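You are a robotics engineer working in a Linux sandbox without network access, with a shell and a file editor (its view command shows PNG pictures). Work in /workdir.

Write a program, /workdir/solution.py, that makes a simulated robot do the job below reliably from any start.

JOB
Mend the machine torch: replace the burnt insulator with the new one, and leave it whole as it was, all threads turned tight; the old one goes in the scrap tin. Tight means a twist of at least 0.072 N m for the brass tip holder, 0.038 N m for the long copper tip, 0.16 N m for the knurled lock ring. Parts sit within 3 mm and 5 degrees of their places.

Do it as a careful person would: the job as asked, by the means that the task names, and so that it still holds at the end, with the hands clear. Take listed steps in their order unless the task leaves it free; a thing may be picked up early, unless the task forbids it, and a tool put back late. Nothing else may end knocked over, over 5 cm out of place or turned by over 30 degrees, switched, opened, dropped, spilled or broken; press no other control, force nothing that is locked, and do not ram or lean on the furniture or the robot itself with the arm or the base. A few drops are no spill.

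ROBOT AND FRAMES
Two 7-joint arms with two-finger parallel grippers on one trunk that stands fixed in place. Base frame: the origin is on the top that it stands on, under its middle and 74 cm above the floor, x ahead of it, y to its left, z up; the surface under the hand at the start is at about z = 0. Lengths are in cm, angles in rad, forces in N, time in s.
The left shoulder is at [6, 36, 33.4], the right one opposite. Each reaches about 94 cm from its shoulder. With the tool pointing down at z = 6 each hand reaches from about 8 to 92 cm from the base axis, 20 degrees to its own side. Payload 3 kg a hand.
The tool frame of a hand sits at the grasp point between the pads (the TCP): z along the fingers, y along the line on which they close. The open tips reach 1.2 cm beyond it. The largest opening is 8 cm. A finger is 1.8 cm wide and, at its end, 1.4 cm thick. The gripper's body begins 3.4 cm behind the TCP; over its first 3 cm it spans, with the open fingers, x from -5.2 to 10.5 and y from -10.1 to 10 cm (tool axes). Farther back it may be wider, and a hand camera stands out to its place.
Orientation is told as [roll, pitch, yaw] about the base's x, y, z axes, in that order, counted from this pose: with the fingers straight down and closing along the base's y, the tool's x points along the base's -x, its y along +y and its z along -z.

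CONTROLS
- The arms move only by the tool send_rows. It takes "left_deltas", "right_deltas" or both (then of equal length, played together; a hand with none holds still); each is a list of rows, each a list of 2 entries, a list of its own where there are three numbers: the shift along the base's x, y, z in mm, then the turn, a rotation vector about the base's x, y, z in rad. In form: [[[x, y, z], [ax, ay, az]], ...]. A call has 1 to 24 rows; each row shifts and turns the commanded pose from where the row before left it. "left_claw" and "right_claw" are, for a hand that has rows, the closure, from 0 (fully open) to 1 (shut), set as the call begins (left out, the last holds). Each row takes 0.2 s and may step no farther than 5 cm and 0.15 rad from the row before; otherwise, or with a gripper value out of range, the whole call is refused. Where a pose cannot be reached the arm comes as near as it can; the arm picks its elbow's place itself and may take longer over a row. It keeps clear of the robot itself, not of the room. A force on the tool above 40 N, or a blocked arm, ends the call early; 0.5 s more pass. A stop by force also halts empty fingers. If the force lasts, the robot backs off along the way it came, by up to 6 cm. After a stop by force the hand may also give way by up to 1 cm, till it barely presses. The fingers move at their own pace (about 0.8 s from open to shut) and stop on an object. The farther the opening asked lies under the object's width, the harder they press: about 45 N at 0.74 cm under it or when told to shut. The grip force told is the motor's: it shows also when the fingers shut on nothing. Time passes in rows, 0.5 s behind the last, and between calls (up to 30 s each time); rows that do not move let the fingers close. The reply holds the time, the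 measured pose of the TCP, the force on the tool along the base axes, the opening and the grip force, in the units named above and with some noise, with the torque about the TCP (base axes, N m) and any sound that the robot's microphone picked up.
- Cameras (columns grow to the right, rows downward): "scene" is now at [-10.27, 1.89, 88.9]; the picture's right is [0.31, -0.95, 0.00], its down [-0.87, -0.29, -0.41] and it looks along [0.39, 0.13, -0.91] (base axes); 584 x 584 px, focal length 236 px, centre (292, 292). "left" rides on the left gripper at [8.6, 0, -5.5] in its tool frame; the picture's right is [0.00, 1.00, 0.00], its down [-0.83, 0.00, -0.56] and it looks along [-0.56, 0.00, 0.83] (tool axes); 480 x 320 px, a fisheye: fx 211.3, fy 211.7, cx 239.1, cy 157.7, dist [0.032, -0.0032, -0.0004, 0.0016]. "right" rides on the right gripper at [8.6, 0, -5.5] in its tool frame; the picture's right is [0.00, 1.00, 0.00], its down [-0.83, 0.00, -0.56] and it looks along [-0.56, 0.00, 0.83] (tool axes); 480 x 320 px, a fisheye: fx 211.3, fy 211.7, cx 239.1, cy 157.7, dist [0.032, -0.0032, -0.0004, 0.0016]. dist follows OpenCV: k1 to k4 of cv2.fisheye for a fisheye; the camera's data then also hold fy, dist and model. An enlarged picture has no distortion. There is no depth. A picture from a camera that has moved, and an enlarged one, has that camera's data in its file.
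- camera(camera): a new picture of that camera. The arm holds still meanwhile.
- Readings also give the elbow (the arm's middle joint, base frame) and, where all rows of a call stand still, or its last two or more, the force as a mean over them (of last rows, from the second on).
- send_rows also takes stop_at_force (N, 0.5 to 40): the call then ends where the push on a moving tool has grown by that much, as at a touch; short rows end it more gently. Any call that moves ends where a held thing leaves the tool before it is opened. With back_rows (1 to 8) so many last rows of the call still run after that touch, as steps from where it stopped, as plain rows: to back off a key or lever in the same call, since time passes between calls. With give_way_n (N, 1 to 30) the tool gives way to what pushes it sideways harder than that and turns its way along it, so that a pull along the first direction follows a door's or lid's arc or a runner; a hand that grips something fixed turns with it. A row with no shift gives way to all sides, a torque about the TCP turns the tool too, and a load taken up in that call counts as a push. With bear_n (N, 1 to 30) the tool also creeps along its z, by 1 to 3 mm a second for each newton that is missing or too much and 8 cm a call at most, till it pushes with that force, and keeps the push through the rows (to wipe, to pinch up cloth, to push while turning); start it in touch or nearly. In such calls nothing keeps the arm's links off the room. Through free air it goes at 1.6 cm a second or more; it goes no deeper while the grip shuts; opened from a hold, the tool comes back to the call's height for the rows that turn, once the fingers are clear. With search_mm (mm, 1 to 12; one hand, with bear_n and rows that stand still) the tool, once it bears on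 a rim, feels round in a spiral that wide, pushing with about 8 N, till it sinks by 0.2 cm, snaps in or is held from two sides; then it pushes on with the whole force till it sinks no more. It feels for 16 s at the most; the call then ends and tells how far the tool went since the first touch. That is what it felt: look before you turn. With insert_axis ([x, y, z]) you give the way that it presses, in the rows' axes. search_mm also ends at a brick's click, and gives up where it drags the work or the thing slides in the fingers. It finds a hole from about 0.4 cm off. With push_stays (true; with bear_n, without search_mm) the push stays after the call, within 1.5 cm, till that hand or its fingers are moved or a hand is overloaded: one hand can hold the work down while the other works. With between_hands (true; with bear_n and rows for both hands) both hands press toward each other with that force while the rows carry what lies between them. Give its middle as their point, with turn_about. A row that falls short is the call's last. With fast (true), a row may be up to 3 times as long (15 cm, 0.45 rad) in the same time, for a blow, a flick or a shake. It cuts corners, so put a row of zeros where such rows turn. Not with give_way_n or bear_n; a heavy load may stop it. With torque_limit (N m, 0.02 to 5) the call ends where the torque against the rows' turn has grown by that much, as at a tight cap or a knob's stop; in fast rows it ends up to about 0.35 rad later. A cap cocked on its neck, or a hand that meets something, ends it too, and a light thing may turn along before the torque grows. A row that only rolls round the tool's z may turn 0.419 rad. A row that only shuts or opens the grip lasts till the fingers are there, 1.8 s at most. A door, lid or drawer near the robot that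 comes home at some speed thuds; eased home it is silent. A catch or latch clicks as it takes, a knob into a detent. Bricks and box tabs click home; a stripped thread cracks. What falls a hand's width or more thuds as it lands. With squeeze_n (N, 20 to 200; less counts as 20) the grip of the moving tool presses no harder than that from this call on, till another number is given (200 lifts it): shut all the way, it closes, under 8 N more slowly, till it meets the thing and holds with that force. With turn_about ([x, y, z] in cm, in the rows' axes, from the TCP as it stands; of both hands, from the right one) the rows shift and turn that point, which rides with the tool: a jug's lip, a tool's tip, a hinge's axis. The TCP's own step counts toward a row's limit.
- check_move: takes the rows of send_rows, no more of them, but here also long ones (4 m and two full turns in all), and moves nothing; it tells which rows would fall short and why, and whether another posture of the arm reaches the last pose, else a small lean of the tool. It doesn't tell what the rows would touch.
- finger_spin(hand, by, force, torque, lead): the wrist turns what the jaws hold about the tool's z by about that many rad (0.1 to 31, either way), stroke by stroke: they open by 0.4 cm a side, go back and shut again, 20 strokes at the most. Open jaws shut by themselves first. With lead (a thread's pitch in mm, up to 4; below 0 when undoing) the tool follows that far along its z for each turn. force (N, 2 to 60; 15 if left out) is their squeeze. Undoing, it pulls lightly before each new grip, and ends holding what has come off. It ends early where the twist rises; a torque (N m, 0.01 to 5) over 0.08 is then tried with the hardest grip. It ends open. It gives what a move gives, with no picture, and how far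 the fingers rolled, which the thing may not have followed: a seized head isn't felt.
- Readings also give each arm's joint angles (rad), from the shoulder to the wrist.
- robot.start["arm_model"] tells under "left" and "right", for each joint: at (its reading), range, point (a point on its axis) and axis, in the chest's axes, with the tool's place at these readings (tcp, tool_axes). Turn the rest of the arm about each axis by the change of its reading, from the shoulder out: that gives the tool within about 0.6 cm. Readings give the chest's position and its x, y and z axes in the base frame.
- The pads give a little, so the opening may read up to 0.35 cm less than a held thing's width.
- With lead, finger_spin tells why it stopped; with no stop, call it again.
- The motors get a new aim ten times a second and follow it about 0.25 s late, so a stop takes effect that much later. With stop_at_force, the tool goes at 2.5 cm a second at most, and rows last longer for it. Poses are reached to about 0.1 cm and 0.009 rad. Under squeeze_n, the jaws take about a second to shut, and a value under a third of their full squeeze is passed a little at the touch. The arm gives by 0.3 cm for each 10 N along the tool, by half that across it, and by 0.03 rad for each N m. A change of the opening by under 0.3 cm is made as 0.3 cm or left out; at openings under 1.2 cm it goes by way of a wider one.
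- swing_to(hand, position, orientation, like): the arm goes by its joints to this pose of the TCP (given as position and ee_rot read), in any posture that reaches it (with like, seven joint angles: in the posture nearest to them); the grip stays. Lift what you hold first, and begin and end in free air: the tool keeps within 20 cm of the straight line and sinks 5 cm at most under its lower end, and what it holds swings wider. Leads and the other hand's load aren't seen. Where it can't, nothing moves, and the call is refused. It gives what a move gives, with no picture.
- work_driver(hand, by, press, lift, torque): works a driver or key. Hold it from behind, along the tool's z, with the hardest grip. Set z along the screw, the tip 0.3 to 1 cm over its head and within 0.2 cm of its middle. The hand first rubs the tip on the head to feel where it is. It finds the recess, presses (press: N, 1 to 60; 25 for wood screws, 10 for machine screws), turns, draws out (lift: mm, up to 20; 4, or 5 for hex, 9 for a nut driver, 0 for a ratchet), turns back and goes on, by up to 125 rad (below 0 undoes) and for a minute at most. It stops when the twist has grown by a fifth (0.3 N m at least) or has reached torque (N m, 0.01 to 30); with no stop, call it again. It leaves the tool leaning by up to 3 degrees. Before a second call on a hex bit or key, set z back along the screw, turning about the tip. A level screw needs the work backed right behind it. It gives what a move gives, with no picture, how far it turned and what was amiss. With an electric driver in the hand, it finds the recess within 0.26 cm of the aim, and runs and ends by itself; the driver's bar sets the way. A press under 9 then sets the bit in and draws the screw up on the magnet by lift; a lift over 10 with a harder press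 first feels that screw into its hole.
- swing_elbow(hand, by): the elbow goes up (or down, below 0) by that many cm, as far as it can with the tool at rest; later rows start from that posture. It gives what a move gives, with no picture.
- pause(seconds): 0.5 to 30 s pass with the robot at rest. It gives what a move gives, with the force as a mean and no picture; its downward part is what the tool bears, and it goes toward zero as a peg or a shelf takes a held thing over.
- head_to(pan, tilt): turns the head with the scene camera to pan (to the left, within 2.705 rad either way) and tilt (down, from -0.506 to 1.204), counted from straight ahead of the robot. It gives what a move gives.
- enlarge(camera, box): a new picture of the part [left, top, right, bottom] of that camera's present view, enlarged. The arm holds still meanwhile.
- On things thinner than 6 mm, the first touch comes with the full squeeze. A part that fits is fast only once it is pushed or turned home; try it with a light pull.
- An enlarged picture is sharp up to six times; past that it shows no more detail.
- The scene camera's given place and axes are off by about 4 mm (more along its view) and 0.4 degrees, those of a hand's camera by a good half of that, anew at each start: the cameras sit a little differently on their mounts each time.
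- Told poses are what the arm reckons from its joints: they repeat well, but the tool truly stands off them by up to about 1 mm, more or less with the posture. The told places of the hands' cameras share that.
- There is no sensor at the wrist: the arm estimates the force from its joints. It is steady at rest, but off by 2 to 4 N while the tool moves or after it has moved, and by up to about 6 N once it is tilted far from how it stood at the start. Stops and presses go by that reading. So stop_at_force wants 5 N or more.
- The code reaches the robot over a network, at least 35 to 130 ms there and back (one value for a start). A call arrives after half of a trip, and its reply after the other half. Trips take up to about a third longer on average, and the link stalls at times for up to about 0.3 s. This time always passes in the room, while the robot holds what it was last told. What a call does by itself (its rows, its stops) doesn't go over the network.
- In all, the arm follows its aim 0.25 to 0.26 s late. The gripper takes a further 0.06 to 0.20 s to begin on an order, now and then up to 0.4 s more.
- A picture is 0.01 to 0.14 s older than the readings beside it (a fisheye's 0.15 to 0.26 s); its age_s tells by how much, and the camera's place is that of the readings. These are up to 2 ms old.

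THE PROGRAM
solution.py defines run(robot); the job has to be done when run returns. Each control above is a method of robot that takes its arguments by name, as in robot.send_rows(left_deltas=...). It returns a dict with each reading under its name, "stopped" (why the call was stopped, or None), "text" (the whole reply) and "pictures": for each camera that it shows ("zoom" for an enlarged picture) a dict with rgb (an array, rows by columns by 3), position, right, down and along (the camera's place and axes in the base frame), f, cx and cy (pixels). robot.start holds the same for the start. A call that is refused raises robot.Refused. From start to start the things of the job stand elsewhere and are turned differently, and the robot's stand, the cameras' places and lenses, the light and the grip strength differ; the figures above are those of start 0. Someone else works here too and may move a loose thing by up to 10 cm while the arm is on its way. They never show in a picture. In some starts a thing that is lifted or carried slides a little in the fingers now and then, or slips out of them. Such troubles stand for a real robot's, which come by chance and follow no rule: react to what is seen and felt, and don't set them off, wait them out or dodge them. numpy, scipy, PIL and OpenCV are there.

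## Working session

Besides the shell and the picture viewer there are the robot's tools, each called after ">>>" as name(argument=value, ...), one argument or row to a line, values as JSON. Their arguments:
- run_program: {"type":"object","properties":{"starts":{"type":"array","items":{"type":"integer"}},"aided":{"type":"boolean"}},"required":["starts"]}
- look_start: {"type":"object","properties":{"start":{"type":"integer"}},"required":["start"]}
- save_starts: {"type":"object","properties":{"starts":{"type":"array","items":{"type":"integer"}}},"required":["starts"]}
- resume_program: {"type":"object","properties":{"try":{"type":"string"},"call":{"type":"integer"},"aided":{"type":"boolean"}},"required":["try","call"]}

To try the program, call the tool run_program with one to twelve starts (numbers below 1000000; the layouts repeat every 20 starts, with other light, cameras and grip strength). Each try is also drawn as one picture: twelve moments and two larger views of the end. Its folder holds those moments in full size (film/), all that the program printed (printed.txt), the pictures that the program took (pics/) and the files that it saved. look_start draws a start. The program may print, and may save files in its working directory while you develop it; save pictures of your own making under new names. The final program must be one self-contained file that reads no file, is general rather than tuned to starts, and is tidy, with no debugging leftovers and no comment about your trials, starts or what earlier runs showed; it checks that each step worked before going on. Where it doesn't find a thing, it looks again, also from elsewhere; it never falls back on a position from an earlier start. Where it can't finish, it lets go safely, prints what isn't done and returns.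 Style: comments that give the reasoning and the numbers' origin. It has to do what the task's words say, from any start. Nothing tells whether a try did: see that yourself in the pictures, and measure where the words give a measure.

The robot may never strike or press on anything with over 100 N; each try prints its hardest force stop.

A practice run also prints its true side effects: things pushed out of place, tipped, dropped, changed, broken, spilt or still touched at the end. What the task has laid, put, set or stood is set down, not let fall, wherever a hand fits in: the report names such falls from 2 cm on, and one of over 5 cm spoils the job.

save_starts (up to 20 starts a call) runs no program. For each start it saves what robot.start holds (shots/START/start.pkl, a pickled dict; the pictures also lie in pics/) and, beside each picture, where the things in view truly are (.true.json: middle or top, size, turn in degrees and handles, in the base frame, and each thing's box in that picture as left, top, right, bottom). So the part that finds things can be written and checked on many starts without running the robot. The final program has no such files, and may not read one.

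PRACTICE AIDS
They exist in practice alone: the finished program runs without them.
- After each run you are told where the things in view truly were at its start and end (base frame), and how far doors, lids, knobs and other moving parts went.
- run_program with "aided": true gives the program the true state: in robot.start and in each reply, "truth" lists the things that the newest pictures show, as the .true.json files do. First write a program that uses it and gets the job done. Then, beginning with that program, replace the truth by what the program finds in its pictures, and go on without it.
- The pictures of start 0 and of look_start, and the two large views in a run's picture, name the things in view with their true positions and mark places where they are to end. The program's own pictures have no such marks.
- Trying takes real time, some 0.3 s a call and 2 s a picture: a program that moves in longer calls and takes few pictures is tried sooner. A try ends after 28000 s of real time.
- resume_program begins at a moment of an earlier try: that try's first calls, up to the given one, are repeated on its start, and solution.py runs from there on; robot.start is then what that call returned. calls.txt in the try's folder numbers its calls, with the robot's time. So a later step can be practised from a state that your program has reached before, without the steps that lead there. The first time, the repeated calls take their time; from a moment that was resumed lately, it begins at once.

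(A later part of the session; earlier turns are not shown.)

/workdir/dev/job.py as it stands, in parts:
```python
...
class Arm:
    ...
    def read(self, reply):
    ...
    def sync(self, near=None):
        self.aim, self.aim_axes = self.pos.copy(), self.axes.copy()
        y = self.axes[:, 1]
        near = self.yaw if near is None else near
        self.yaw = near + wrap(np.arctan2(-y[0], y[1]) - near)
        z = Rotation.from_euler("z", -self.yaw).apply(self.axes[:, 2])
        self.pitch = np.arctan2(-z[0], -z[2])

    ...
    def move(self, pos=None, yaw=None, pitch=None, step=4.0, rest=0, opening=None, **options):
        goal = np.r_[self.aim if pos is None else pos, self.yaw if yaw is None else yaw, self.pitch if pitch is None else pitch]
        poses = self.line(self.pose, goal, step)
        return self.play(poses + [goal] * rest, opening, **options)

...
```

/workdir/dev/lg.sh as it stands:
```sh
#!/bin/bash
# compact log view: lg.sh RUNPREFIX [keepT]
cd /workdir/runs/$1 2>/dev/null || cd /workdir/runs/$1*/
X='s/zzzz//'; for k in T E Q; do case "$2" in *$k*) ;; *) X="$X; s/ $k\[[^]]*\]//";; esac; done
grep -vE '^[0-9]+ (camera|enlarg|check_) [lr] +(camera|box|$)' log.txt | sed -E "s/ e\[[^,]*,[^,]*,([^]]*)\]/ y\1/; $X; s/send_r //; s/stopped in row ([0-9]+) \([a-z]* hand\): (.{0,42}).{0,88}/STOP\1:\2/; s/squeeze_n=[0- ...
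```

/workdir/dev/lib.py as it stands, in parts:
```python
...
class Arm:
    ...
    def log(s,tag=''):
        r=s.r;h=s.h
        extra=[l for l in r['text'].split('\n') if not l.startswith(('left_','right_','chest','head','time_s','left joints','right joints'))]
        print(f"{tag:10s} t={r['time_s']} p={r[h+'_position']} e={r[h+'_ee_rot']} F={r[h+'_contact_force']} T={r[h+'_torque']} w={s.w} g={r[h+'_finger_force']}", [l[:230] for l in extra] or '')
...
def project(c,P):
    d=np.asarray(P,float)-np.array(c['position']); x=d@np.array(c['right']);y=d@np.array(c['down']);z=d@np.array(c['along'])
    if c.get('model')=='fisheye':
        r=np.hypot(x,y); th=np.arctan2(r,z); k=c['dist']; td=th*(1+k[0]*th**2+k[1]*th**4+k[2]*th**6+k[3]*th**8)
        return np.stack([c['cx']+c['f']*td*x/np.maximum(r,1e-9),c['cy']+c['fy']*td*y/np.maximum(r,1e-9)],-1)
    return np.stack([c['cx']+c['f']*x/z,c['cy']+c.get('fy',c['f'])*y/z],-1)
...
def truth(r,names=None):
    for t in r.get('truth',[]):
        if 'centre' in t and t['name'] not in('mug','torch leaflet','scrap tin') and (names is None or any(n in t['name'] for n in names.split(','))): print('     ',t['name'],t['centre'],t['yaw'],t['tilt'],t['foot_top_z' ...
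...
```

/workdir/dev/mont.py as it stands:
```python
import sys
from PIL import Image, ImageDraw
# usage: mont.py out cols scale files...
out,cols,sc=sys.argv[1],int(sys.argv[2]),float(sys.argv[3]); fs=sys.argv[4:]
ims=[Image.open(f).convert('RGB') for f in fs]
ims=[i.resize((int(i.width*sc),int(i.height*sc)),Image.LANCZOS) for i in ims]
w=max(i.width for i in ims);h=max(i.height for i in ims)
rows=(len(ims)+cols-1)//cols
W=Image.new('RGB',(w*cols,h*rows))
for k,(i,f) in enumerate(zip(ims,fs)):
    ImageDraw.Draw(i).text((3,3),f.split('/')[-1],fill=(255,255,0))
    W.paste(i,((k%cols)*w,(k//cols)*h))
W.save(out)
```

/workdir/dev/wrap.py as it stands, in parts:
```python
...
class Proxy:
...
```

```bash
cd /workdir && dev/lg.sh 021_start20 | sed -n '7,16p' | cut -c1-220; grep -h 'stopped in' runs/021_start{5,23,25,26}/log.txt | grep -v 'stop_at' | cut -c1-60,130-330
```

```text
11 l t12.9 p[19.87,-12.69,1.37] y0.0 F[0.8,0.6,0.7] w3.51 g0.0 
12 l t14.8 p[19.88,-12.69,1.37] y0.0 F[0.9,0.5,0.7] w0.0 g28.3 
13 l t17.0 p[19.89,-12.63,17.0] y0.0 F[1.3,0.8,-1.8] w0.0 g28.6 
14 l t17.9 p[22.99,-10.91,16.95] y0.0 F[0.4,-0.5,-1.3] w0.0 g29.0 
15 l t19.6 p[23.04,-10.97,3.46] y0.0 F[1.2,-0.3,-1.1] w0.0 g28.7 
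17 pause r t22.3 p[43.96,-42.98,37.98] y0.0 F[-1.5,1.9,0.1] w8.0 g0.1 seconds=2 
18 l t24.1 p[23.01,-10.89,24.98] y0.002 F[1.5,1.2,-0.9] w6.04 g0.1 
# yaw 0.25 room 2.0
20 l t26.8 p[15.69,-4.41,9.0] y0.255 F[0.7,-0.1,0.0] w3.65 g0.1 
23 l t28.3 p[15.65,-4.39,3.53] y0.255 F[0.6,0.8,-0.2] w3.65 g0.0 
29 send_r l t37.4 p[16.99,-5.09,10.71] e[0.003,0.0,-1.834] F.7,2.6,-0.3,0.4,-0.3]  stops so far: 1, the hardest at 40 N|stopped in row 4 (left hand): the force on the tool passed its limit at 40 N (the readings are from after the stop); the commanded pose is no
29 send_r l t40.3 p[21.96,-10.01,10.73] e[0.009,0.0,-1.77] F5,2.4,-0.3,0.5,-0.3]  stops so far: 1, the hardest at 40 N|stopped in row 4 (left hand): the force on the tool passed its limit at 40 N (the readings are from after the stop); the commanded pose is now
29 send_r l t36.0 p[16.98,-4.94,10.76] e[-0.002,0.0,-1.831] 0.7,2.6,-0.2,0.4,-0.4]  stops so far: 1, the hardest at 40 N|stopped in row 4 (left hand): the force on the tool passed its limit at 40 N (the readings are from after the stop); the commanded pose is n
29 send_r l t37.8 p[16.97,-10.07,10.69] e[0.004,0.0,-1.858] 0.6,2.5,-0.4,0.5,-0.3]  stops so far: 1, the hardest at 40 N|stopped in row 4 (left hand): the force on the tool passed its limit at 40 N (the readings are from after the stop); the commanded pose is n
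```

```bash
cd /workdir && dev/lg.sh 019_start5 | sed -n '/STEP undo_ring/,/STEP s_nozzle_off/p' | tail -11 | cut -c1-200; echo; dev/lg.sh 019_start6 | sed -n '/STEP undo_ring/,/STEP s_nozzle_off/p' | tail -10 | cut -c1-200;  dev/lg.sh 021_start20 | sed -n '1,7p' | cut -c1-220; for s in 0 2 3 4 5 6 7 8 9 10 11 12; do dev/lg.sh 019_start$s | sed -n '/STEP undo_ring/,/STEP s_nozzle_off/p' | grep -oE 'ring\[[^]]*\] y[-0-9]*' | sed -E 's/ring\[[^,]*,[^,]*,//; s/\] y/:/' | tr '\n' ' ' | awk '{print NF, $1,$2, $(NF-3),$(NF-2),$(NF-1),$NF}'; done
```

```text
49 l t172.4 p[27.04,-7.24,6.51] y-1.384 F[-1.0,-0.7,0.8] w3.73 g20.4 ring[27.0,-7.0,6.2] y176 t0
50 l t173.4 p[27.04,-7.24,6.51] y-1.384 F[0.4,-4.3,-9.5] w3.73 g19.9 
51 l t174.1 p[27.04,-7.24,6.51] y-1.384 F[-0.9,-1.5,0.8] w3.73 g20.0 
52 l t178.3 p[26.79,-6.8,6.46] y2.626 F[2.6,-0.3,0.6] w4.82 g0.0 
53 l t182.8 p[27.06,-7.27,6.5] y-1.381 F[-0.7,-1.0,0.1] w3.83 g19.7 ring[27.0,-7.0,6.3] y-54 t0
54 l t183.8 p[27.06,-7.26,6.73] y-1.377 F[-1.3,-0.6,0.3] w3.83 g19.8 ring[27.0,-7.0,6.5] y-54 t0
55 l t184.6 p[27.07,-7.27,6.56] y-1.377 F[-1.5,0.2,0.1] w3.83 g19.0 ring[27.0,-7.0,6.3] y-54 t0
56 l t185.5 p[27.08,-7.27,6.56] y-1.377 F[-1.5,0.1,0.3] w5.02 g0.1 
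57 l t187.1 p[27.03,-7.21,18.21] y-1.379 F[-0.8,-1.5,-0.7] w5.02 g0.1 
58 l t189.0 p[27.01,-6.97,17.98] y-1.117 F[0.2,-0.9,-0.2] w5.02 g0.1 
# STEP s_nozzle_off

50 l t175.6 p[27.1,-12.21,6.46] y-1.419 F[8.1,-1.7,-8.7] w3.69 g19.5 
51 l t176.3 p[27.1,-12.21,6.45] y-1.417 F[7.1,1.7,0.5] w3.69 g19.4 
52 l t181.3 p[26.79,-11.89,6.38] y2.581 F[-1.7,2.8,-0.7] w4.8 g0.1 ring[27.0,-12.0,6.2] y172 t0
53 l t185.7 p[27.06,-12.22,6.52] y-1.419 F[4.4,0.8,1.0] w3.84 g20.0 ring[27.0,-12.0,6.3] y-58 t0
54 l t186.7 p[27.05,-12.23,6.84] y-1.422 F[3.7,-0.2,-1.0] w3.84 g20.2 ring[27.0,-12.0,6.6] y-58 t0
55 l t187.4 p[27.07,-12.24,6.57] y-1.422 F[3.1,-0.9,-0.7] w3.84 g19.7 ring[27.0,-12.0,6.3] y-58 t0
56 l t188.4 p[27.07,-12.24,6.56] y-1.422 F[2.9,-1.2,-0.7] w5.05 g0.1 
57 l t189.9 p[27.03,-12.2,18.26] y-1.423 F[3.4,-0.3,0.1] w5.05 g0.0 
58 l t192.0 p[27.02,-12.05,18.05] y-1.159 F[-0.6,-0.2,0.9] w5.05 g0.1 
# STEP s_nozzle_off
1 r t2.4 p[43.96,-42.98,37.99] y0.0 F[-0.2,1.1,-0.4] w8.0 g0.2 
2 l t5.6 p[23.95,2.0,36.0] y-0.002 F[0.6,0.9,0.3] w8.0 g0.0 
4 l t7.3 p[24.03,-13.97,36.0] y-0.002 F[3.0,0.6,-0.6] w8.0 g0.0 
# yaw 0.0 room 5.0
6 l t10.2 p[19.91,-12.65,8.97] y0.0 F[0.7,-0.3,0.4] w3.51 g0.1 
9 l t11.6 p[19.9,-12.66,3.51] y0.0 F[2.3,0.7,-0.5] w3.51 g0.0 new[15.9,-4.9,0.5] y118 t0
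11 l t12.9 p[19.87,-12.69,1.37] y0.0 F[0.8,0.6,0.7] w3.51 g0.0 
28 5.4:17 5.4:18 6.2:-163 6.3:-54 6.5:-54 6.3:-54
21 5.4:40 5.5:170 6.2:-170 6.3:-41 6.6:-41 6.3:-41
23 5.4:21 5.5:141 6.3:-98 6.3:21 6.7:21 6.3:21
21 5.4:24 5.5:144 6.3:-96 6.3:24 6.6:24 6.3:24
22 5.4:29 5.5:159 6.2:176 6.3:-54 6.5:-54 6.3:-54
25 5.4:26 5.5:157 6.2:172 6.3:-58 6.6:-58 6.3:-58
25 5.4:27 5.5:147 6.3:28 6.5:28 6.3:28 6.3:28
28 5.4:15 5.5:121 6.3:-39 6.6:-39 6.3:-39 6.3:-40
24 5.4:27 5.5:147 6.2:150 6.3:-90 6.5:-90 6.3:-90
24 5.4:27 5.5:147 6.3:-93 6.3:27 6.6:27 6.3:27
28 5.4:27 5.4:28 6.3:30 6.6:29 6.4:30 6.3:30
20 5.4:32 5.5:162 6.2:-176 6.3:-46 6.5:-46 6.3:-46
```

```bash
cd /workdir && python3 - <<'E'
import pickle,glob
from PIL import Image
fs=sorted(glob.glob('runs/021_start20/v0[01]*pkl'))[:2]; print(fs)
for k,f in enumerate(fs): Image.fromarray(pickle.load(open(f,'rb'))[0]['rgb']).save(f'/tmp/a{k}.png')
E
python3 dev/mont.py /tmp/m.png 2 0.5 /tmp/a0.png /tmp/a1.png
```

```text
['runs/021_start20/v007_see_new.pkl', 'runs/021_start20/v010_near_new.pkl']
```

View /tmp/m.png

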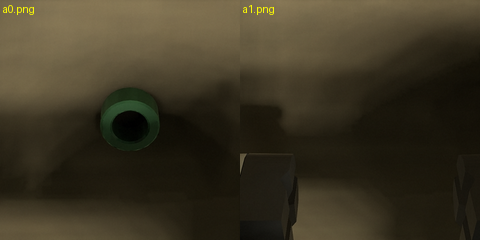

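```bash
cd /workdir
cat > solution.py <<'E'
import sys; sys.path.insert(0,'/workdir/dev')
from job import *
from wrap import Proxy
def run(robot):
    S=robot.start
    robot=Proxy(robot,61)
    arm=Arm.__new__(Arm); arm.robot,arm.side,arm.sign=robot,'left',1
    arm.base=np.array([6,36.]); arm.read(S); arm.yaw=-1.1; arm.opening=0; arm.sync()
    robot.camera(camera='left')
    for k in range(12):
        arm.move(arm.aim+[0,0,.3 if k<4 else 1.0])
        print(arm.pos,arm.force,arm.width,arm.reply['stopped'],[(k,robot.truth[k]['centre'][2],robot.truth[k]['yaw']) for k in ('noz','ring') if k in robot.truth])
E
```

```text
(no output)
```

>>> resume_program(
  try="019_start5",
  call=61,
  aided=true,
)

```text
start 5: the program ran to its end; ended at 203 s after 13 calls; force stops 0; side effects: tr nozzle is still touched; picture: runs/022_start5/film.png
truly, at the start (base frame, cm): new insulator middle [31.3, -17.6, 0.5], turned 144.0 degrees; long copper nozzle middle [27.0, -7.0, 9.8], turned -90.0 degrees; long copper tip middle [27.0, -7.0, 12.5], turned -90.0 degrees; knurled lock ring middle [27.0, -7.0, 5.4], turned -90.0 degrees; scrap tin top [18.3, 18.1, 0.4], turned -86.0 degrees; torch leaflet middle [53.9, -4.4, 13.3], turned -77.0 degrees; mug middle [61.0, 41.0, 4.8], turned 50.0 degrees
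truly, at the end (base frame, cm): new insulator middle [31.3, -17.6, 0.5], turned 144.0 degrees; gas diffuser middle [27.0, -7.0, 8.8], turned -90.0 degrees; long copper nozzle middle [26.9, -7.0, 17.7], turned -100.0 degrees; brass tip holder middle [27.0, -7.0, 10.7], turned -90.0 degrees; long copper tip middle [27.0, -7.0, 12.5], turned -90.0 degrees; knurled lock ring middle [26.9, -7.0, 13.3], turned -55.0 degrees; burnt insulator middle [27.0, -7.0, 7.5], turned -90.0 degrees; scrap tin top [18.3, 18.1, 0.4], turned -86.0 degrees; torch leaflet middle [53.9, -4.4, 13.3], turned -77.0 degrees; scrap tin middle [18.3, 18.1, 1.5], turned -86.0 degrees
[26.97 -6.97 11.52] [ 1.1  0.7 -1.3] 2.61 None [('noz', 10.1, -90.0), ('ring', 6.3, -54.0)]
[26.97 -7.01 11.86] [ 0.4 -1.3 -0.7] 2.61 None [('noz', 10.4, -90.0), ('ring', 6.3, -54.0)]
[26.95 -6.98 12.15] [ 1.  -0.3 -1. ] 2.61 None [('noz', 10.7, -90.0), ('ring', 6.3, -54.0)]
[26.97 -7.01 12.55] [-0.4  0.3  0.3] 2.54 None [('noz', 9.8, -96.0), ('ring', 6.3, -55.0)]
[26.95 -6.98 13.48] [ 0.  -1.3 -2.3] 2.51 None [('noz', 10.7, -100.0), ('ring', 6.3, -55.0)]
[26.96 -6.96 14.49] [ 0.9 -1.  -1.1] 2.51 None [('noz', 11.7, -99.0), ('ring', 7.3, -55.0)]
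[26.95 -6.95 15.46] [ 0.2 -0.5 -1.8] 2.51 None [('noz', 12.7, -100.0), ('ring', 8.3, -55.0)]
[26.97 -6.98 16.44] [-0.1 -1.  -0.9] 2.51 None [('noz', 13.7, -100.0), ('ring', 9.3, -55.0)]
[27.01 -6.98 17.53] [ 0.8 -1.1 -1.6] 2.51 None [('noz', 14.8, -99.0), ('ring', 10.3, -55.0)]
[27.   -6.96 18.47] [ 1.  -0.7 -1.3] 2.51 None [('noz', 15.7, -100.0), ('ring', 11.3, -55.0)]
[26.98 -6.95 19.46] [-0.1 -1.1 -0.9] 2.51 None [('noz', 16.7, -99.0), ('ring', 12.3, -55.0)]
[26.9  -6.97 20.51] [ 1.6 -0.6 -1.6] 2.51 None [('noz', 17.8, -100.0), ('ring', 13.3, -55.0)]
```

```bash
cd /workdir
cat > dev/pk.py <<'E'
import sys,glob,pickle
from PIL import Image, ImageDraw
# pk.py out cols size glob...
out,cols,sz=sys.argv[1],int(sys.argv[2]),int(sys.argv[3]); fs=[f for g in sys.argv[4:] for f in sorted(glob.glob(g))]
ims=[Image.fromarray(pickle.load(open(f,'rb'))[0]['rgb']) for f in fs]
ims=[i.resize((sz,int(i.height*sz/i.width)),Image.LANCZOS) for i in ims]; h=max(i.height for i in ims)
W=Image.new('RGB',(sz*cols,h*((len(ims)+cols-1)//cols)))
for k,(i,f) in enumerate(zip(ims,fs)):
    ImageDraw.Draw(i).text((3,3),f.split('start')[-1][:-4],fill=(255,255,0)); W.paste(i,((k%cols)*sz,(k//cols)*h))
W.save(out)
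E
R=runs/019_start3; python3 dev/pk.py /tmp/m.png 6 250 "$R/*_cal.pkl" "$R/*_stack.pkl" "$R/*_tin.pkl" "$R/*_see_*.pkl" "$R/*_held_noz.pkl" "$R/*_held_old.pkl" "$R/*_near_*.pkl"  "$R/*_off_old.pkl" "$R/*_off_noz.pkl" "$R/*_on_*.pkl" "$R/*_check_[nd][ei]*.pkl"
```

```text
(no output)
```

View /tmp/m.png

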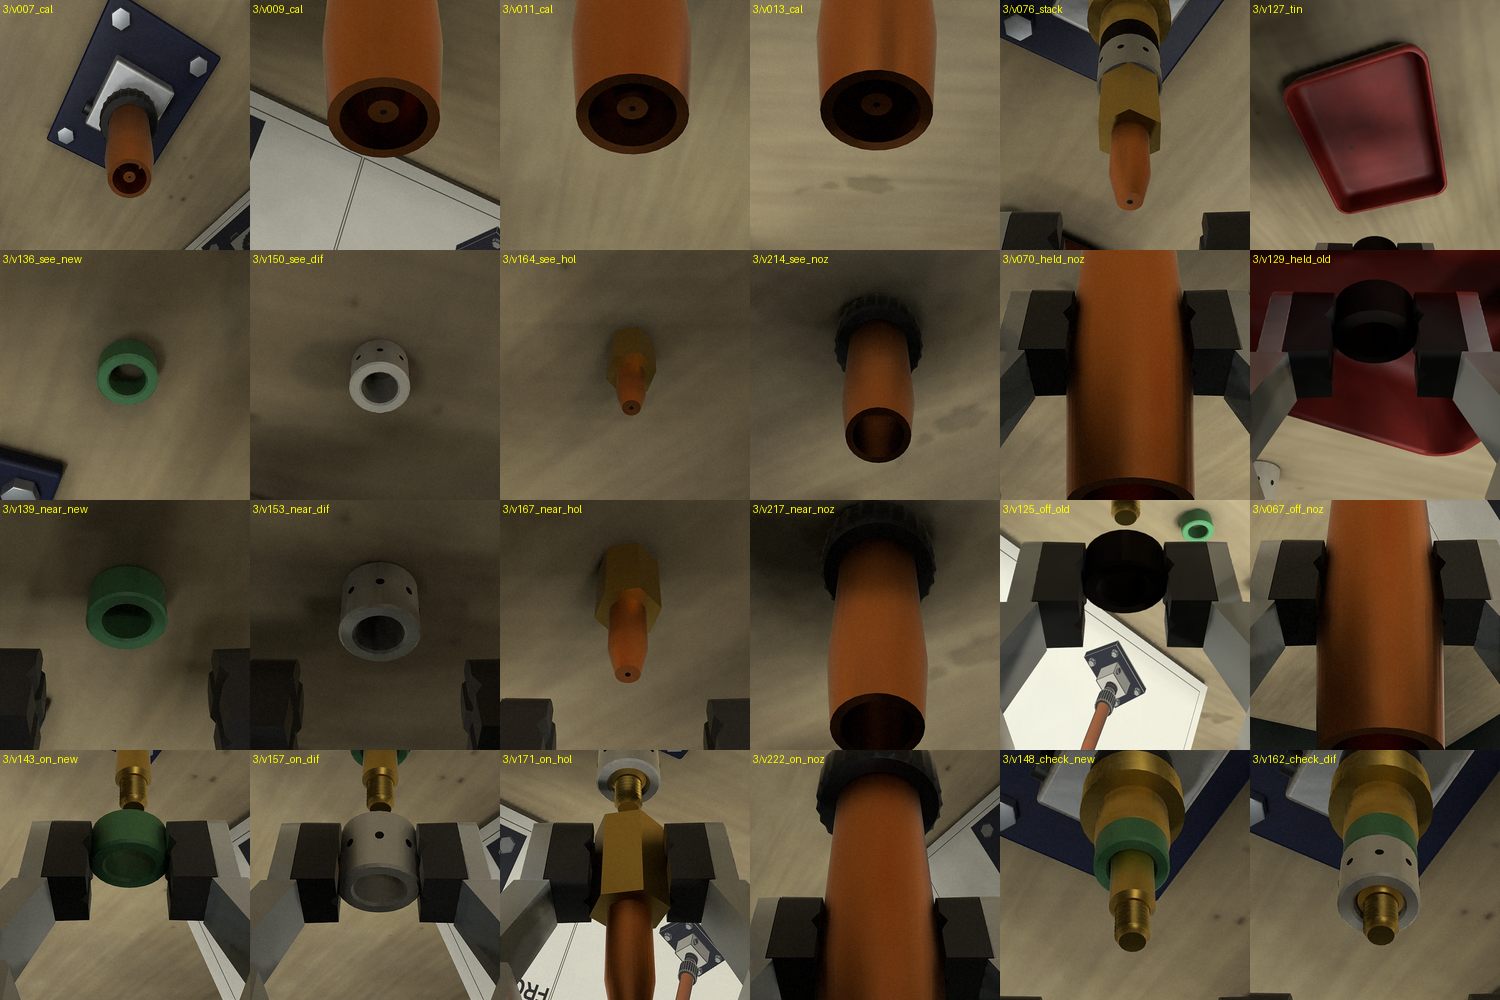

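```bash
cd /workdir
cat > /tmp/c.py <<'E'
import sys; sys.path.insert(0,'/workdir/dev')
import pickle,glob,numpy as np,cv2
from lib import project
def chroma(rgb):
    g=np.log(cv2.GaussianBlur(rgb.astype(np.float32),(0,0),1.2)+4)
    return np.dstack([g[...,0]-g[...,1],g[...,2]-g[...,1],g[...,1]])
def samp(c,C,P):
    uv=project(c,P).round().astype(int); uv=uv[(uv>=0).all(1)&(uv[:,0]<C.shape[1])&(uv[:,1]<C.shape[0])]
    return C[uv[:,1],uv[:,0]]
a=np.linspace(0,6.28,40); circ=np.c_[np.cos(a),np.sin(a),0*a]
res={}
for run in sorted(glob.glob('runs/019_start*')):
    for key,tk,z,r in (('new','new',.5,.0),('dif','dif',.8,0),('hol','hol',1.1,0),('hol','tip',3,0),('noz','noz',4.4,0),('noz','ring',.9,0)):
        for tag in ('see','near'):
            for f in glob.glob(f'{run}/*_{tag}_{key}.pkl'):
                c,p,R,w,t=pickle.load(open(f,'rb')); C=chroma(c['rgb']); P=np.array(t[tk]['centre'])
                d=(np.array(c['position'])-P)*[1,1,0]; d/=np.linalg.norm(d)
                rad={'new':1,'dif':1,'hol':.8,'tip':.5,'noz':1.35,'ring':1.9}[tk]
                side=np.cross(d,[0,0,1]); pts=np.array([P+rad*(d*np.cos(k)+side*np.sin(k))+[0,0,h] for k in np.linspace(-.5,.5,7) for h in (-.15,0,.15)])
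                tab=np.median(C.reshape(-1,3),0)
                res.setdefault(tk,[]).append(np.median(samp(c,C,pts),0)-tab); res.setdefault('table',[]).append(tab)
                if tk=='dif':
                    res.setdefault('tabspread',[]).append(np.percentile((C[:120]-tab).reshape(-1,3),99.5,axis=0))
    for f in glob.glob(f'{run}/*_tin.pkl'):
        c,p,R,w,t=pickle.load(open(f,'rb')); C=chroma(c['rgb']); tab=np.median(C.reshape(-1,3),0)
        res.setdefault('tin',[]).append(np.median(samp(c,C,np.array(t['tin']['centre'])*[1,1,0]+2.5*circ),0)-tab)
    f=sorted(glob.glob(f'{run}/*_cal.pkl'))[0]; c,p,R,w,t=pickle.load(open(f,'rb')); C=chroma(c['rgb']); tab=np.median(C.reshape(-1,3),0); T=np.array(t['noz']['centre'])*[1,1,0]
    res.setdefault('plate',[]).append(np.median(samp(c,C,T+[0,0,1]+np.array([[x,y,0] for x in(-1,0,1) for y in (-5,-4.5,4.5,5)])),0)-tab)
for k,v in res.items():
    v=np.array(v); print(k,len(v),'min',v.min(0).round(2),'med',np.median(v,0).round(2),'max',v.max(0).round(2))
E
python3 /tmp/c.py; python3 dev/pk.py /tmp/m.png 3 480 "runs/019_start[027]/*survey*.pkl"
```

```text
new 20 min [-0.66 -0.39 -1.13] med [-0.54 -0.25 -0.24] max [-0.47 -0.16  0.11]
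table 120 min [-0.   -0.47  3.45] med [ 0.1  -0.28  4.25] max [ 0.18 -0.22  4.81]
dif 20 min [-0.1  -0.06 -0.83] med [-0.03  0.07 -0.01] max [-0.    0.2   0.64]
tabspread 20 min [ 0.01 -0.   -0.12] med [0.03 0.03 0.34] max [0.12 0.1  0.91]
hol 20 min [ 0.17 -0.92 -1.36] med [ 0.2  -0.81 -0.64] max [ 0.27 -0.57 -0.22]
tip 20 min [ 0.53 -0.98 -1.12] med [ 0.55 -0.88 -0.63] max [ 0.59 -0.74 -0.21]
noz 20 min [ 0.45 -0.8  -1.03] med [ 0.49 -0.57 -0.43] max [ 0.54 -0.44 -0.04]
ring 20 min [-0.08 -0.09 -2.03] med [-0.02  0.06 -1.21] max [ 0.04  0.23 -0.79]
tin 11 min [ 0.47  0.14 -0.95] med [ 0.56  0.19 -0.42] max [ 0.77  0.2  -0.28]
plate 12 min [-0.16  0.46 -0.97] med [-0.16  0.5  -0.89] max [-0.15  0.53 -0.76]
```

View /tmp/m.png

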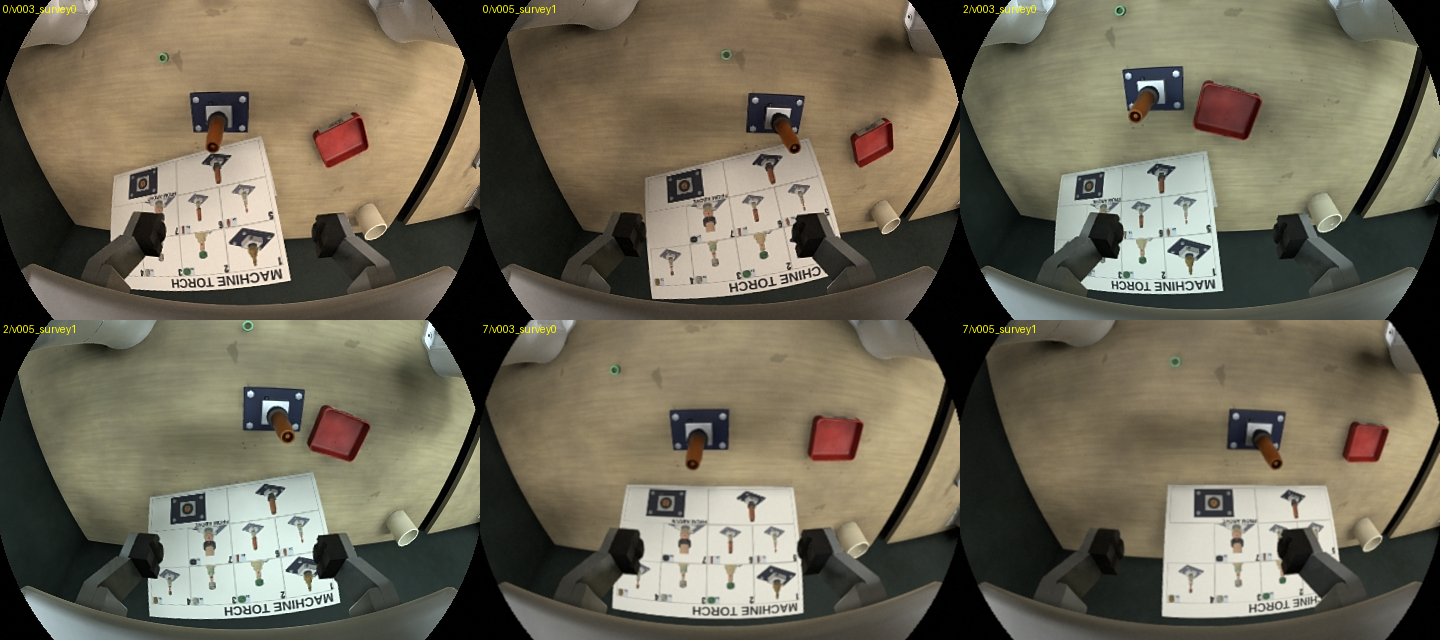

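```bash
cd /workdir && cat > dev/vis.py <<'E'
import cv2
import numpy as np

UP = np.array([0.0, 0.0, 1.0])
TURN = 2 * np.pi


def unit(v):
    return v / np.linalg.norm(v, axis=-1, keepdims=True)


def at(xy, z):
    return np.array([xy[0], xy[1], z], float)


class View:
    def __init__(self, picture, shift=(0.0, 0.0, 0.0)):
        self.rgb = picture["rgb"]
        self.eye = np.array(picture["position"]) + shift
        self.axes = unit(np.array([picture[k] for k in ("right", "down", "along")], float))
        self.focal = np.array([picture["f"], picture.get("fy") or picture["f"]])
        self.middle = np.array([picture["cx"], picture["cy"]])
        self.lens = picture["dist"] if picture.get("model") == "fisheye" else None

    def project(self, points):
        d = (np.asarray(points, float) - self.eye) @ self.axes.T
        r = np.maximum(np.hypot(d[..., 0], d[..., 1]), 1e-9)
        angle = np.minimum(np.arctan2(r, d[..., 2]), 1.5)
        if self.lens is None:
            radius = np.tan(angle)
        else:
            radius = angle * (1 + sum(k * angle ** (2 * i + 2) for i, k in enumerate(self.lens)))
        return self.middle + self.focal * d[..., :2] * (radius / r)[..., None]

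    def sample(self, image, points):
        uv = self.project(points).astype(np.float32).reshape(-1, np.shape(points)[-2], 2)
        found = cv2.remap(image, uv, None, cv2.INTER_LINEAR)
        return found.reshape(np.shape(points)[:-1] + image.shape[2:])

    def logs(self, blur):
        return np.log(cv2.GaussianBlur(self.rgb.astype(np.float32), (0, 0), blur) + 8)

    def colours(self, blur=1.0):
        g = self.logs(blur)
        return np.dstack([g[..., 0] - g[..., 1], g[..., 2] - g[..., 1], g[..., 1]])

    def edges(self, blur):
        g = self.logs(blur)
        gx, gy = (cv2.Sobel(g, cv2.CV_32F, *k) * blur / 8 for k in ((1, 0), (0, 1)))
        xx, yy, xy = (gx * gx).mean(2), (gy * gy).mean(2), (gx * gy).mean(2)
        return np.dstack([xx - yy, 2 * xy]) / (xx + yy + EDGE ** 2)[..., None]

EDGE = 0.03


def outline(shape, foot, axis, eye):
    """shape: (profile [(h,r)...], bore, hidden_below)"""
    profile, bore = np.array(shape[0], float), shape[1]
    e = eye - foot
    across = e - (e @ axis) * axis
    u = unit(across)
    v = np.cross(axis, u)
    points, tangents = [], []
    near_end = profile[-1, 0] if e @ axis > profile[-1, 0] / 2 else profile[0, 0]
    rims = [p for k, p in enumerate(profile) if k in (0, len(profile) - 1) or p[0] in (profile[k - 1, 0], profile[k + 1, 0])]
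    for h, r in rims + ([(near_end, bore)] if bore else []):
        a = np.linspace(0, TURN, int(14 + 22 * r), endpoint=False)[:, None]
        points.append(h * axis + r * (np.cos(a) * u + np.sin(a) * v))
        tangents.append(np.cos(a) * v - np.sin(a) * u)
    for (h0, r0), (h1, r1) in zip(profile[:-1], profile[1:]):
        if h1 > h0:
            lean = (r0 + (r1 - r0) / (h1 - h0) * (e @ axis - h0)) / np.linalg.norm(across)
            t = np.linspace(0.1, 0.9, int(2 + 4 * (h1 - h0)))[:, None]
            for side in (-1, 1) if abs(lean) < 1 else ():
                w = lean * u + side * np.sqrt(1 - lean ** 2) * v
                a, b = h0 * axis + r0 * w, h1 * axis + r1 * w
                points.append(a + t * (b - a))
                tangents.append(np.tile(unit(b - a), (len(t), 1)))
    points, tangents = np.vstack(points), np.vstack(tangents)
    ray = points[:, None] + unit(e - points)[:, None] * np.arange(0.1, 9, 0.1)[:, None]
    h = ray @ axis
    wall = np.interp(h, profile[:, 0], profile[:, 1], left=0, right=0)
    seen = ~(np.linalg.norm(ray - h[..., None] * axis, axis=-1) < wall - 0.03).any(1)
    return points[seen], tangents[seen]


def match(view, edges, shape, foot, axis, shifts):
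    points, tangents = outline(shape, foot, axis, view.eye)
    d = view.project(foot + points + 0.01 * tangents) - view.project(foot + points)
    angle = 2 * np.arctan2(d[:, 1], d[:, 0])
    found = view.sample(edges, foot + shifts[:, None] + points)
    return -(found[..., 0] * np.cos(angle) + found[..., 1] * np.sin(angle)).mean(1)


def grid(reach, step):
    g = np.arange(-round(reach / step), round(reach / step) + 1) * step
    return np.stack(np.meshgrid(g, g, [0.0]), -1).reshape(-1, 3)


def fit(view, shape, foot, axes=(UP,), reach=1.5):
    scale = view.focal[0] / np.linalg.norm(foot - view.eye)
    for reach, step in ((reach, 0.08), (0.25, 0.04), (0.06, 0.015)):
        edges, shifts = view.edges(max(1.0, 0.6 * step * scale)), grid(reach, step)
        scores = np.array([match(view, edges, shape, foot, axis, shifts) for axis in axes])
        i, k = np.unravel_index(scores.argmax(), scores.shape)
        foot, axes = foot + shifts[k], [axes[i]]
        if step == 0.04:
            score = scores.max()
    return foot, axes[0], score
E
cat > /tmp/p.py <<'E'
import sys; sys.path.insert(0,'/workdir/dev')
from vis import *
import pickle,glob
def load(g): return [(View(d[0]),d) for d in (pickle.load(open(f,'rb')) for f in sorted(glob.glob(g)))]
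def tune(name,mk,p0,data,key,z0):
    p=np.array(p0,float); E=[v.edges(1.6) for v,d in data]; feet=[fit(v,mk(p),at(d[4][key]['centre'],z0),reach=.8)[0] for v,d in data]
    sh=grid(.06,.02)
    def sc(p): return np.mean([match(v,e,mk(p),f,UP,sh).max() for (v,d),e,f in zip(data,E,feet)])
    best=sc(p)
    for rnd in range(3):
        for i in range(len(p)):
            for dl in ((.2,-.2,.1,-.1) if p0[i]>2 else ())+(.04,-.04,.015,-.015):
                while True:
                    q=p.copy(); q[i]+=dl; s=sc(q)
                    if s>best: best,p=s,q
                    else: break
        feet=[fit(v,mk(p),f,reach=.16)[0] for (v,d),f in zip(data,feet)]; best=sc(p)
    print(name,p.round(2),round(best,2))
R='runs/019_start[0346]/'
tune('new',lambda p:([(0,p[0]),(p[1],p[0])],p[2]),[1,1,.6],load(R+'*_see_new.pkl')+load(R+'*_near_new.pkl'),'new',0)
tune('dif',lambda p:([(0,p[0]),(p[1],p[0])],p[2]),[1,1.6,.6],load(R+'*_see_dif.pkl')+load(R+'*_near_dif.pkl'),'dif',0)
tune('hol',lambda p:([(0,p[0]),(2.2,p[0]),(2.2,p[1]),(p[2],p[1]),(4.4,p[3])],0),[.87,.5,3.5,.27],load(R+'*_see_hol.pkl')+load(R+'*_near_hol.pkl'),'hol',0)
tune('noz',lambda p:([(0,p[0]),(p[1],p[0]),(p[1],p[2]),(p[3],p[2]),(8.8,p[4])],p[5]),[1.9,1.7,1.35,7,1.15,.9],load(R+'*_see_noz.pkl')+load(R+'*_near_noz.pkl'),'noz',0)
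tune('torch',lambda p:([(-.85,p[0]),(p[1],p[0]),(p[1],p[2]),(p[3],p[2]),(8.8,p[4])],p[5]),[1.9,.85,1.35,7,1.15,.9],load('runs/019_start[03]/*_cal.pkl'),'noz',5.4)
E
time python3 /tmp/p.py
```

```text
new [0.96 0.9  0.58] 0.77
dif [0.94 1.52 0.57] 0.8
hol [0.84 0.47 3.64 0.29] 0.62
noz [1.9  1.85 1.28 6.38 1.03 1.03] 0.7
torch [1.81 0.65 1.28 6.4  1.03 0.81] 0.5
real	0m19.201s
user	0m18.049s
sys	0m0.669s
```

```bash
cd /workdir && cat > /tmp/p2.py <<'E'
import sys; sys.path.insert(0,'/workdir/dev')
from vis import *
import pickle,glob,time
SH={'new':([(0,.96),(.95,.96)],.58),'dif':([(0,.95),(1.55,.95)],.57),'hol':([(0,.85),(2.2,.85),(2.2,.47),(3.6,.47),(4.4,.29)],0),
'noz':([(0,1.87),(1.7,1.87),(1.7,1.28),(6.4,1.28),(8.8,1.03)],.81),'cal':([(-.85,1.85),(.8,1.85),(.8,1.28),(6.4,1.28),(8.8,1.03)],.81)}
ims=[]
for run in sorted(glob.glob('runs/019_start*'),key=lambda s:int(s.split('start')[1])):
    out=[]
    for f in sorted(glob.glob(run+'/*_cal.pkl')+glob.glob(run+'/*_see_*.pkl')+glob.glob(run+'/*_near_*.pkl')):
        c,p,R,w,t=pickle.load(open(f,'rb')); v=View(c); k=f[-7:-4]; P=at(t['noz' if k=='cal' else k]['centre'],5.4 if k=='cal' else 0)
        t0=time.time(); foot,ax,s=fit(v,SH[k],P+[.3,-.3,0]); e=R.T@(foot-P)*10
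        out.append(f"{k}{e[0]:.1f},{e[1]:.1f}:{s*100:.0f}")
        if run.endswith('t3') and (k in('noz','hol') or k=='cal' and len(ims)<2):
            im=v.rgb.copy()
            for q in v.project(foot+outline(SH[k],foot,UP,v.eye)[0]): cv2.circle(im,tuple(int(x) for x in q),2,(0,255,255),-1)
            ims.append(cv2.resize(im,(260,260),interpolation=cv2.INTER_AREA))
    print(run[-2:],' '.join(out))
print(time.time()-t0)
cv2.imwrite('/tmp/m.png',np.hstack(ims)[...,::-1])
E
python3 /tmp/p2.py
```

```text
t0 cal-0.7,0.5:77 cal1.2,-0.1:37 cal0.9,0.1:39 cal1.0,-0.0:39 new0.3,-0.1:82 new1.1,-0.4:84 dif0.7,0.9:83 dif1.1,-0.1:75 hol-1.4,0.1:67 hol0.7,0.1:61 noz-0.6,-0.1:63 noz0.5,-0.3:58
t2 cal0.6,-1.1:74 cal1.5,0.1:27 cal0.1,-1.3:25 cal-0.1,-0.8:27 new1.4,-0.7:73 new1.3,-0.6:82 dif0.7,-0.8:82 dif0.4,-0.9:73 hol0.2,-0.3:72 hol0.1,-0.3:71 noz1.0,-1.3:54 noz1.5,-1.0:51
t3 cal1.9,0.6:80 cal4.0,1.0:33 cal3.4,0.3:35 cal3.8,0.3:34 new2.2,-0.1:80 new3.6,0.1:69 dif3.3,0.7:90 dif4.6,0.5:76 hol3.1,0.8:55 hol4.2,-0.5:57 noz3.1,1.2:67 noz4.2,0.8:55
t4 cal0.6,0.3:62 cal-2.1,-0.5:19 cal-4.2,0.6:20 cal-1.4,-1.5:20 new-1.3,-0.3:65 new-3.9,-0.9:61 dif-1.3,-0.8:69 dif-2.7,-1.4:49 hol-1.0,-0.1:61 hol-3.7,-0.1:51 noz0.6,-0.4:51 noz0.3,-0.5:40
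t5 cal-1.2,-2.5:77 cal0.9,-2.4:37 cal0.7,-1.7:38 cal1.3,-1.8:39
t6 cal3.5,0.5:78 cal4.7,0.6:37 cal5.4,0.0:36 cal4.6,-0.3:37 new4.2,0.1:82 new6.5,0.2:65 dif5.4,0.6:89 dif6.4,0.3:86 hol3.9,0.2:53 hol5.3,0.0:58 noz4.0,0.4:73 noz5.1,0.4:69
t7 cal4.7,0.8:72 cal4.6,-0.1:23 cal3.9,0.4:25 cal4.9,2.0:30
t8 cal0.3,-0.1:74 cal-0.1,-1.0:27 cal-0.9,-0.5:27 cal-1.3,-0.2:28 new3.1,-1.0:83 new1.8,-1.5:76 dif-0.5,-0.5:75 dif-1.0,-0.0:66 hol-0.6,0.4:69 hol-0.6,0.6:74 noz-0.2,-0.3:53 noz-0.7,-0.4:52
t9 cal2.3,0.2:79 cal4.5,0.2:23 cal5.3,1.2:21 cal5.2,0.3:26 new2.9,0.4:70 new4.7,0.6:47 dif2.6,0.4:81 dif4.4,0.8:57 hol2.7,0.4:55 hol4.8,0.4:44 noz3.2,0.2:72 noz2.7,0.5:45
10 cal-0.6,1.0:68 cal-1.7,1.4:22 cal-2.8,0.2:21 cal-0.9,0.1:23 new0.5,1.1:86 new-1.9,0.4:75 dif-0.2,0.1:77 dif-1.2,1.0:63 hol-1.1,1.2:63 hol-1.3,1.1:66 noz-0.3,1.4:49 noz1.1,1.4:42
11 cal1.7,-0.7:66 cal-0.6,-2.0:22 cal0.2,-1.4:22 cal0.5,-1.2:22 new0.7,-1.2:78 new-0.1,-1.2:70 dif0.3,-0.1:73 dif0.3,-0.7:64 hol0.7,-1.4:63 hol0.1,-1.0:57 noz1.6,-0.9:52 noz1.5,-0.8:44
12 cal1.1,-1.6:75 cal1.4,0.1:31 cal1.4,-1.2:30 cal0.0,-1.3:31 new1.0,-0.8:83 new0.2,-0.8:73 dif0.6,-1.9:72 dif1.0,-1.5:70 hol0.9,-1.2:57 hol0.9,-1.7:57 noz1.3,-0.7:55 noz1.7,-0.4:51
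0.13695096969604492
```

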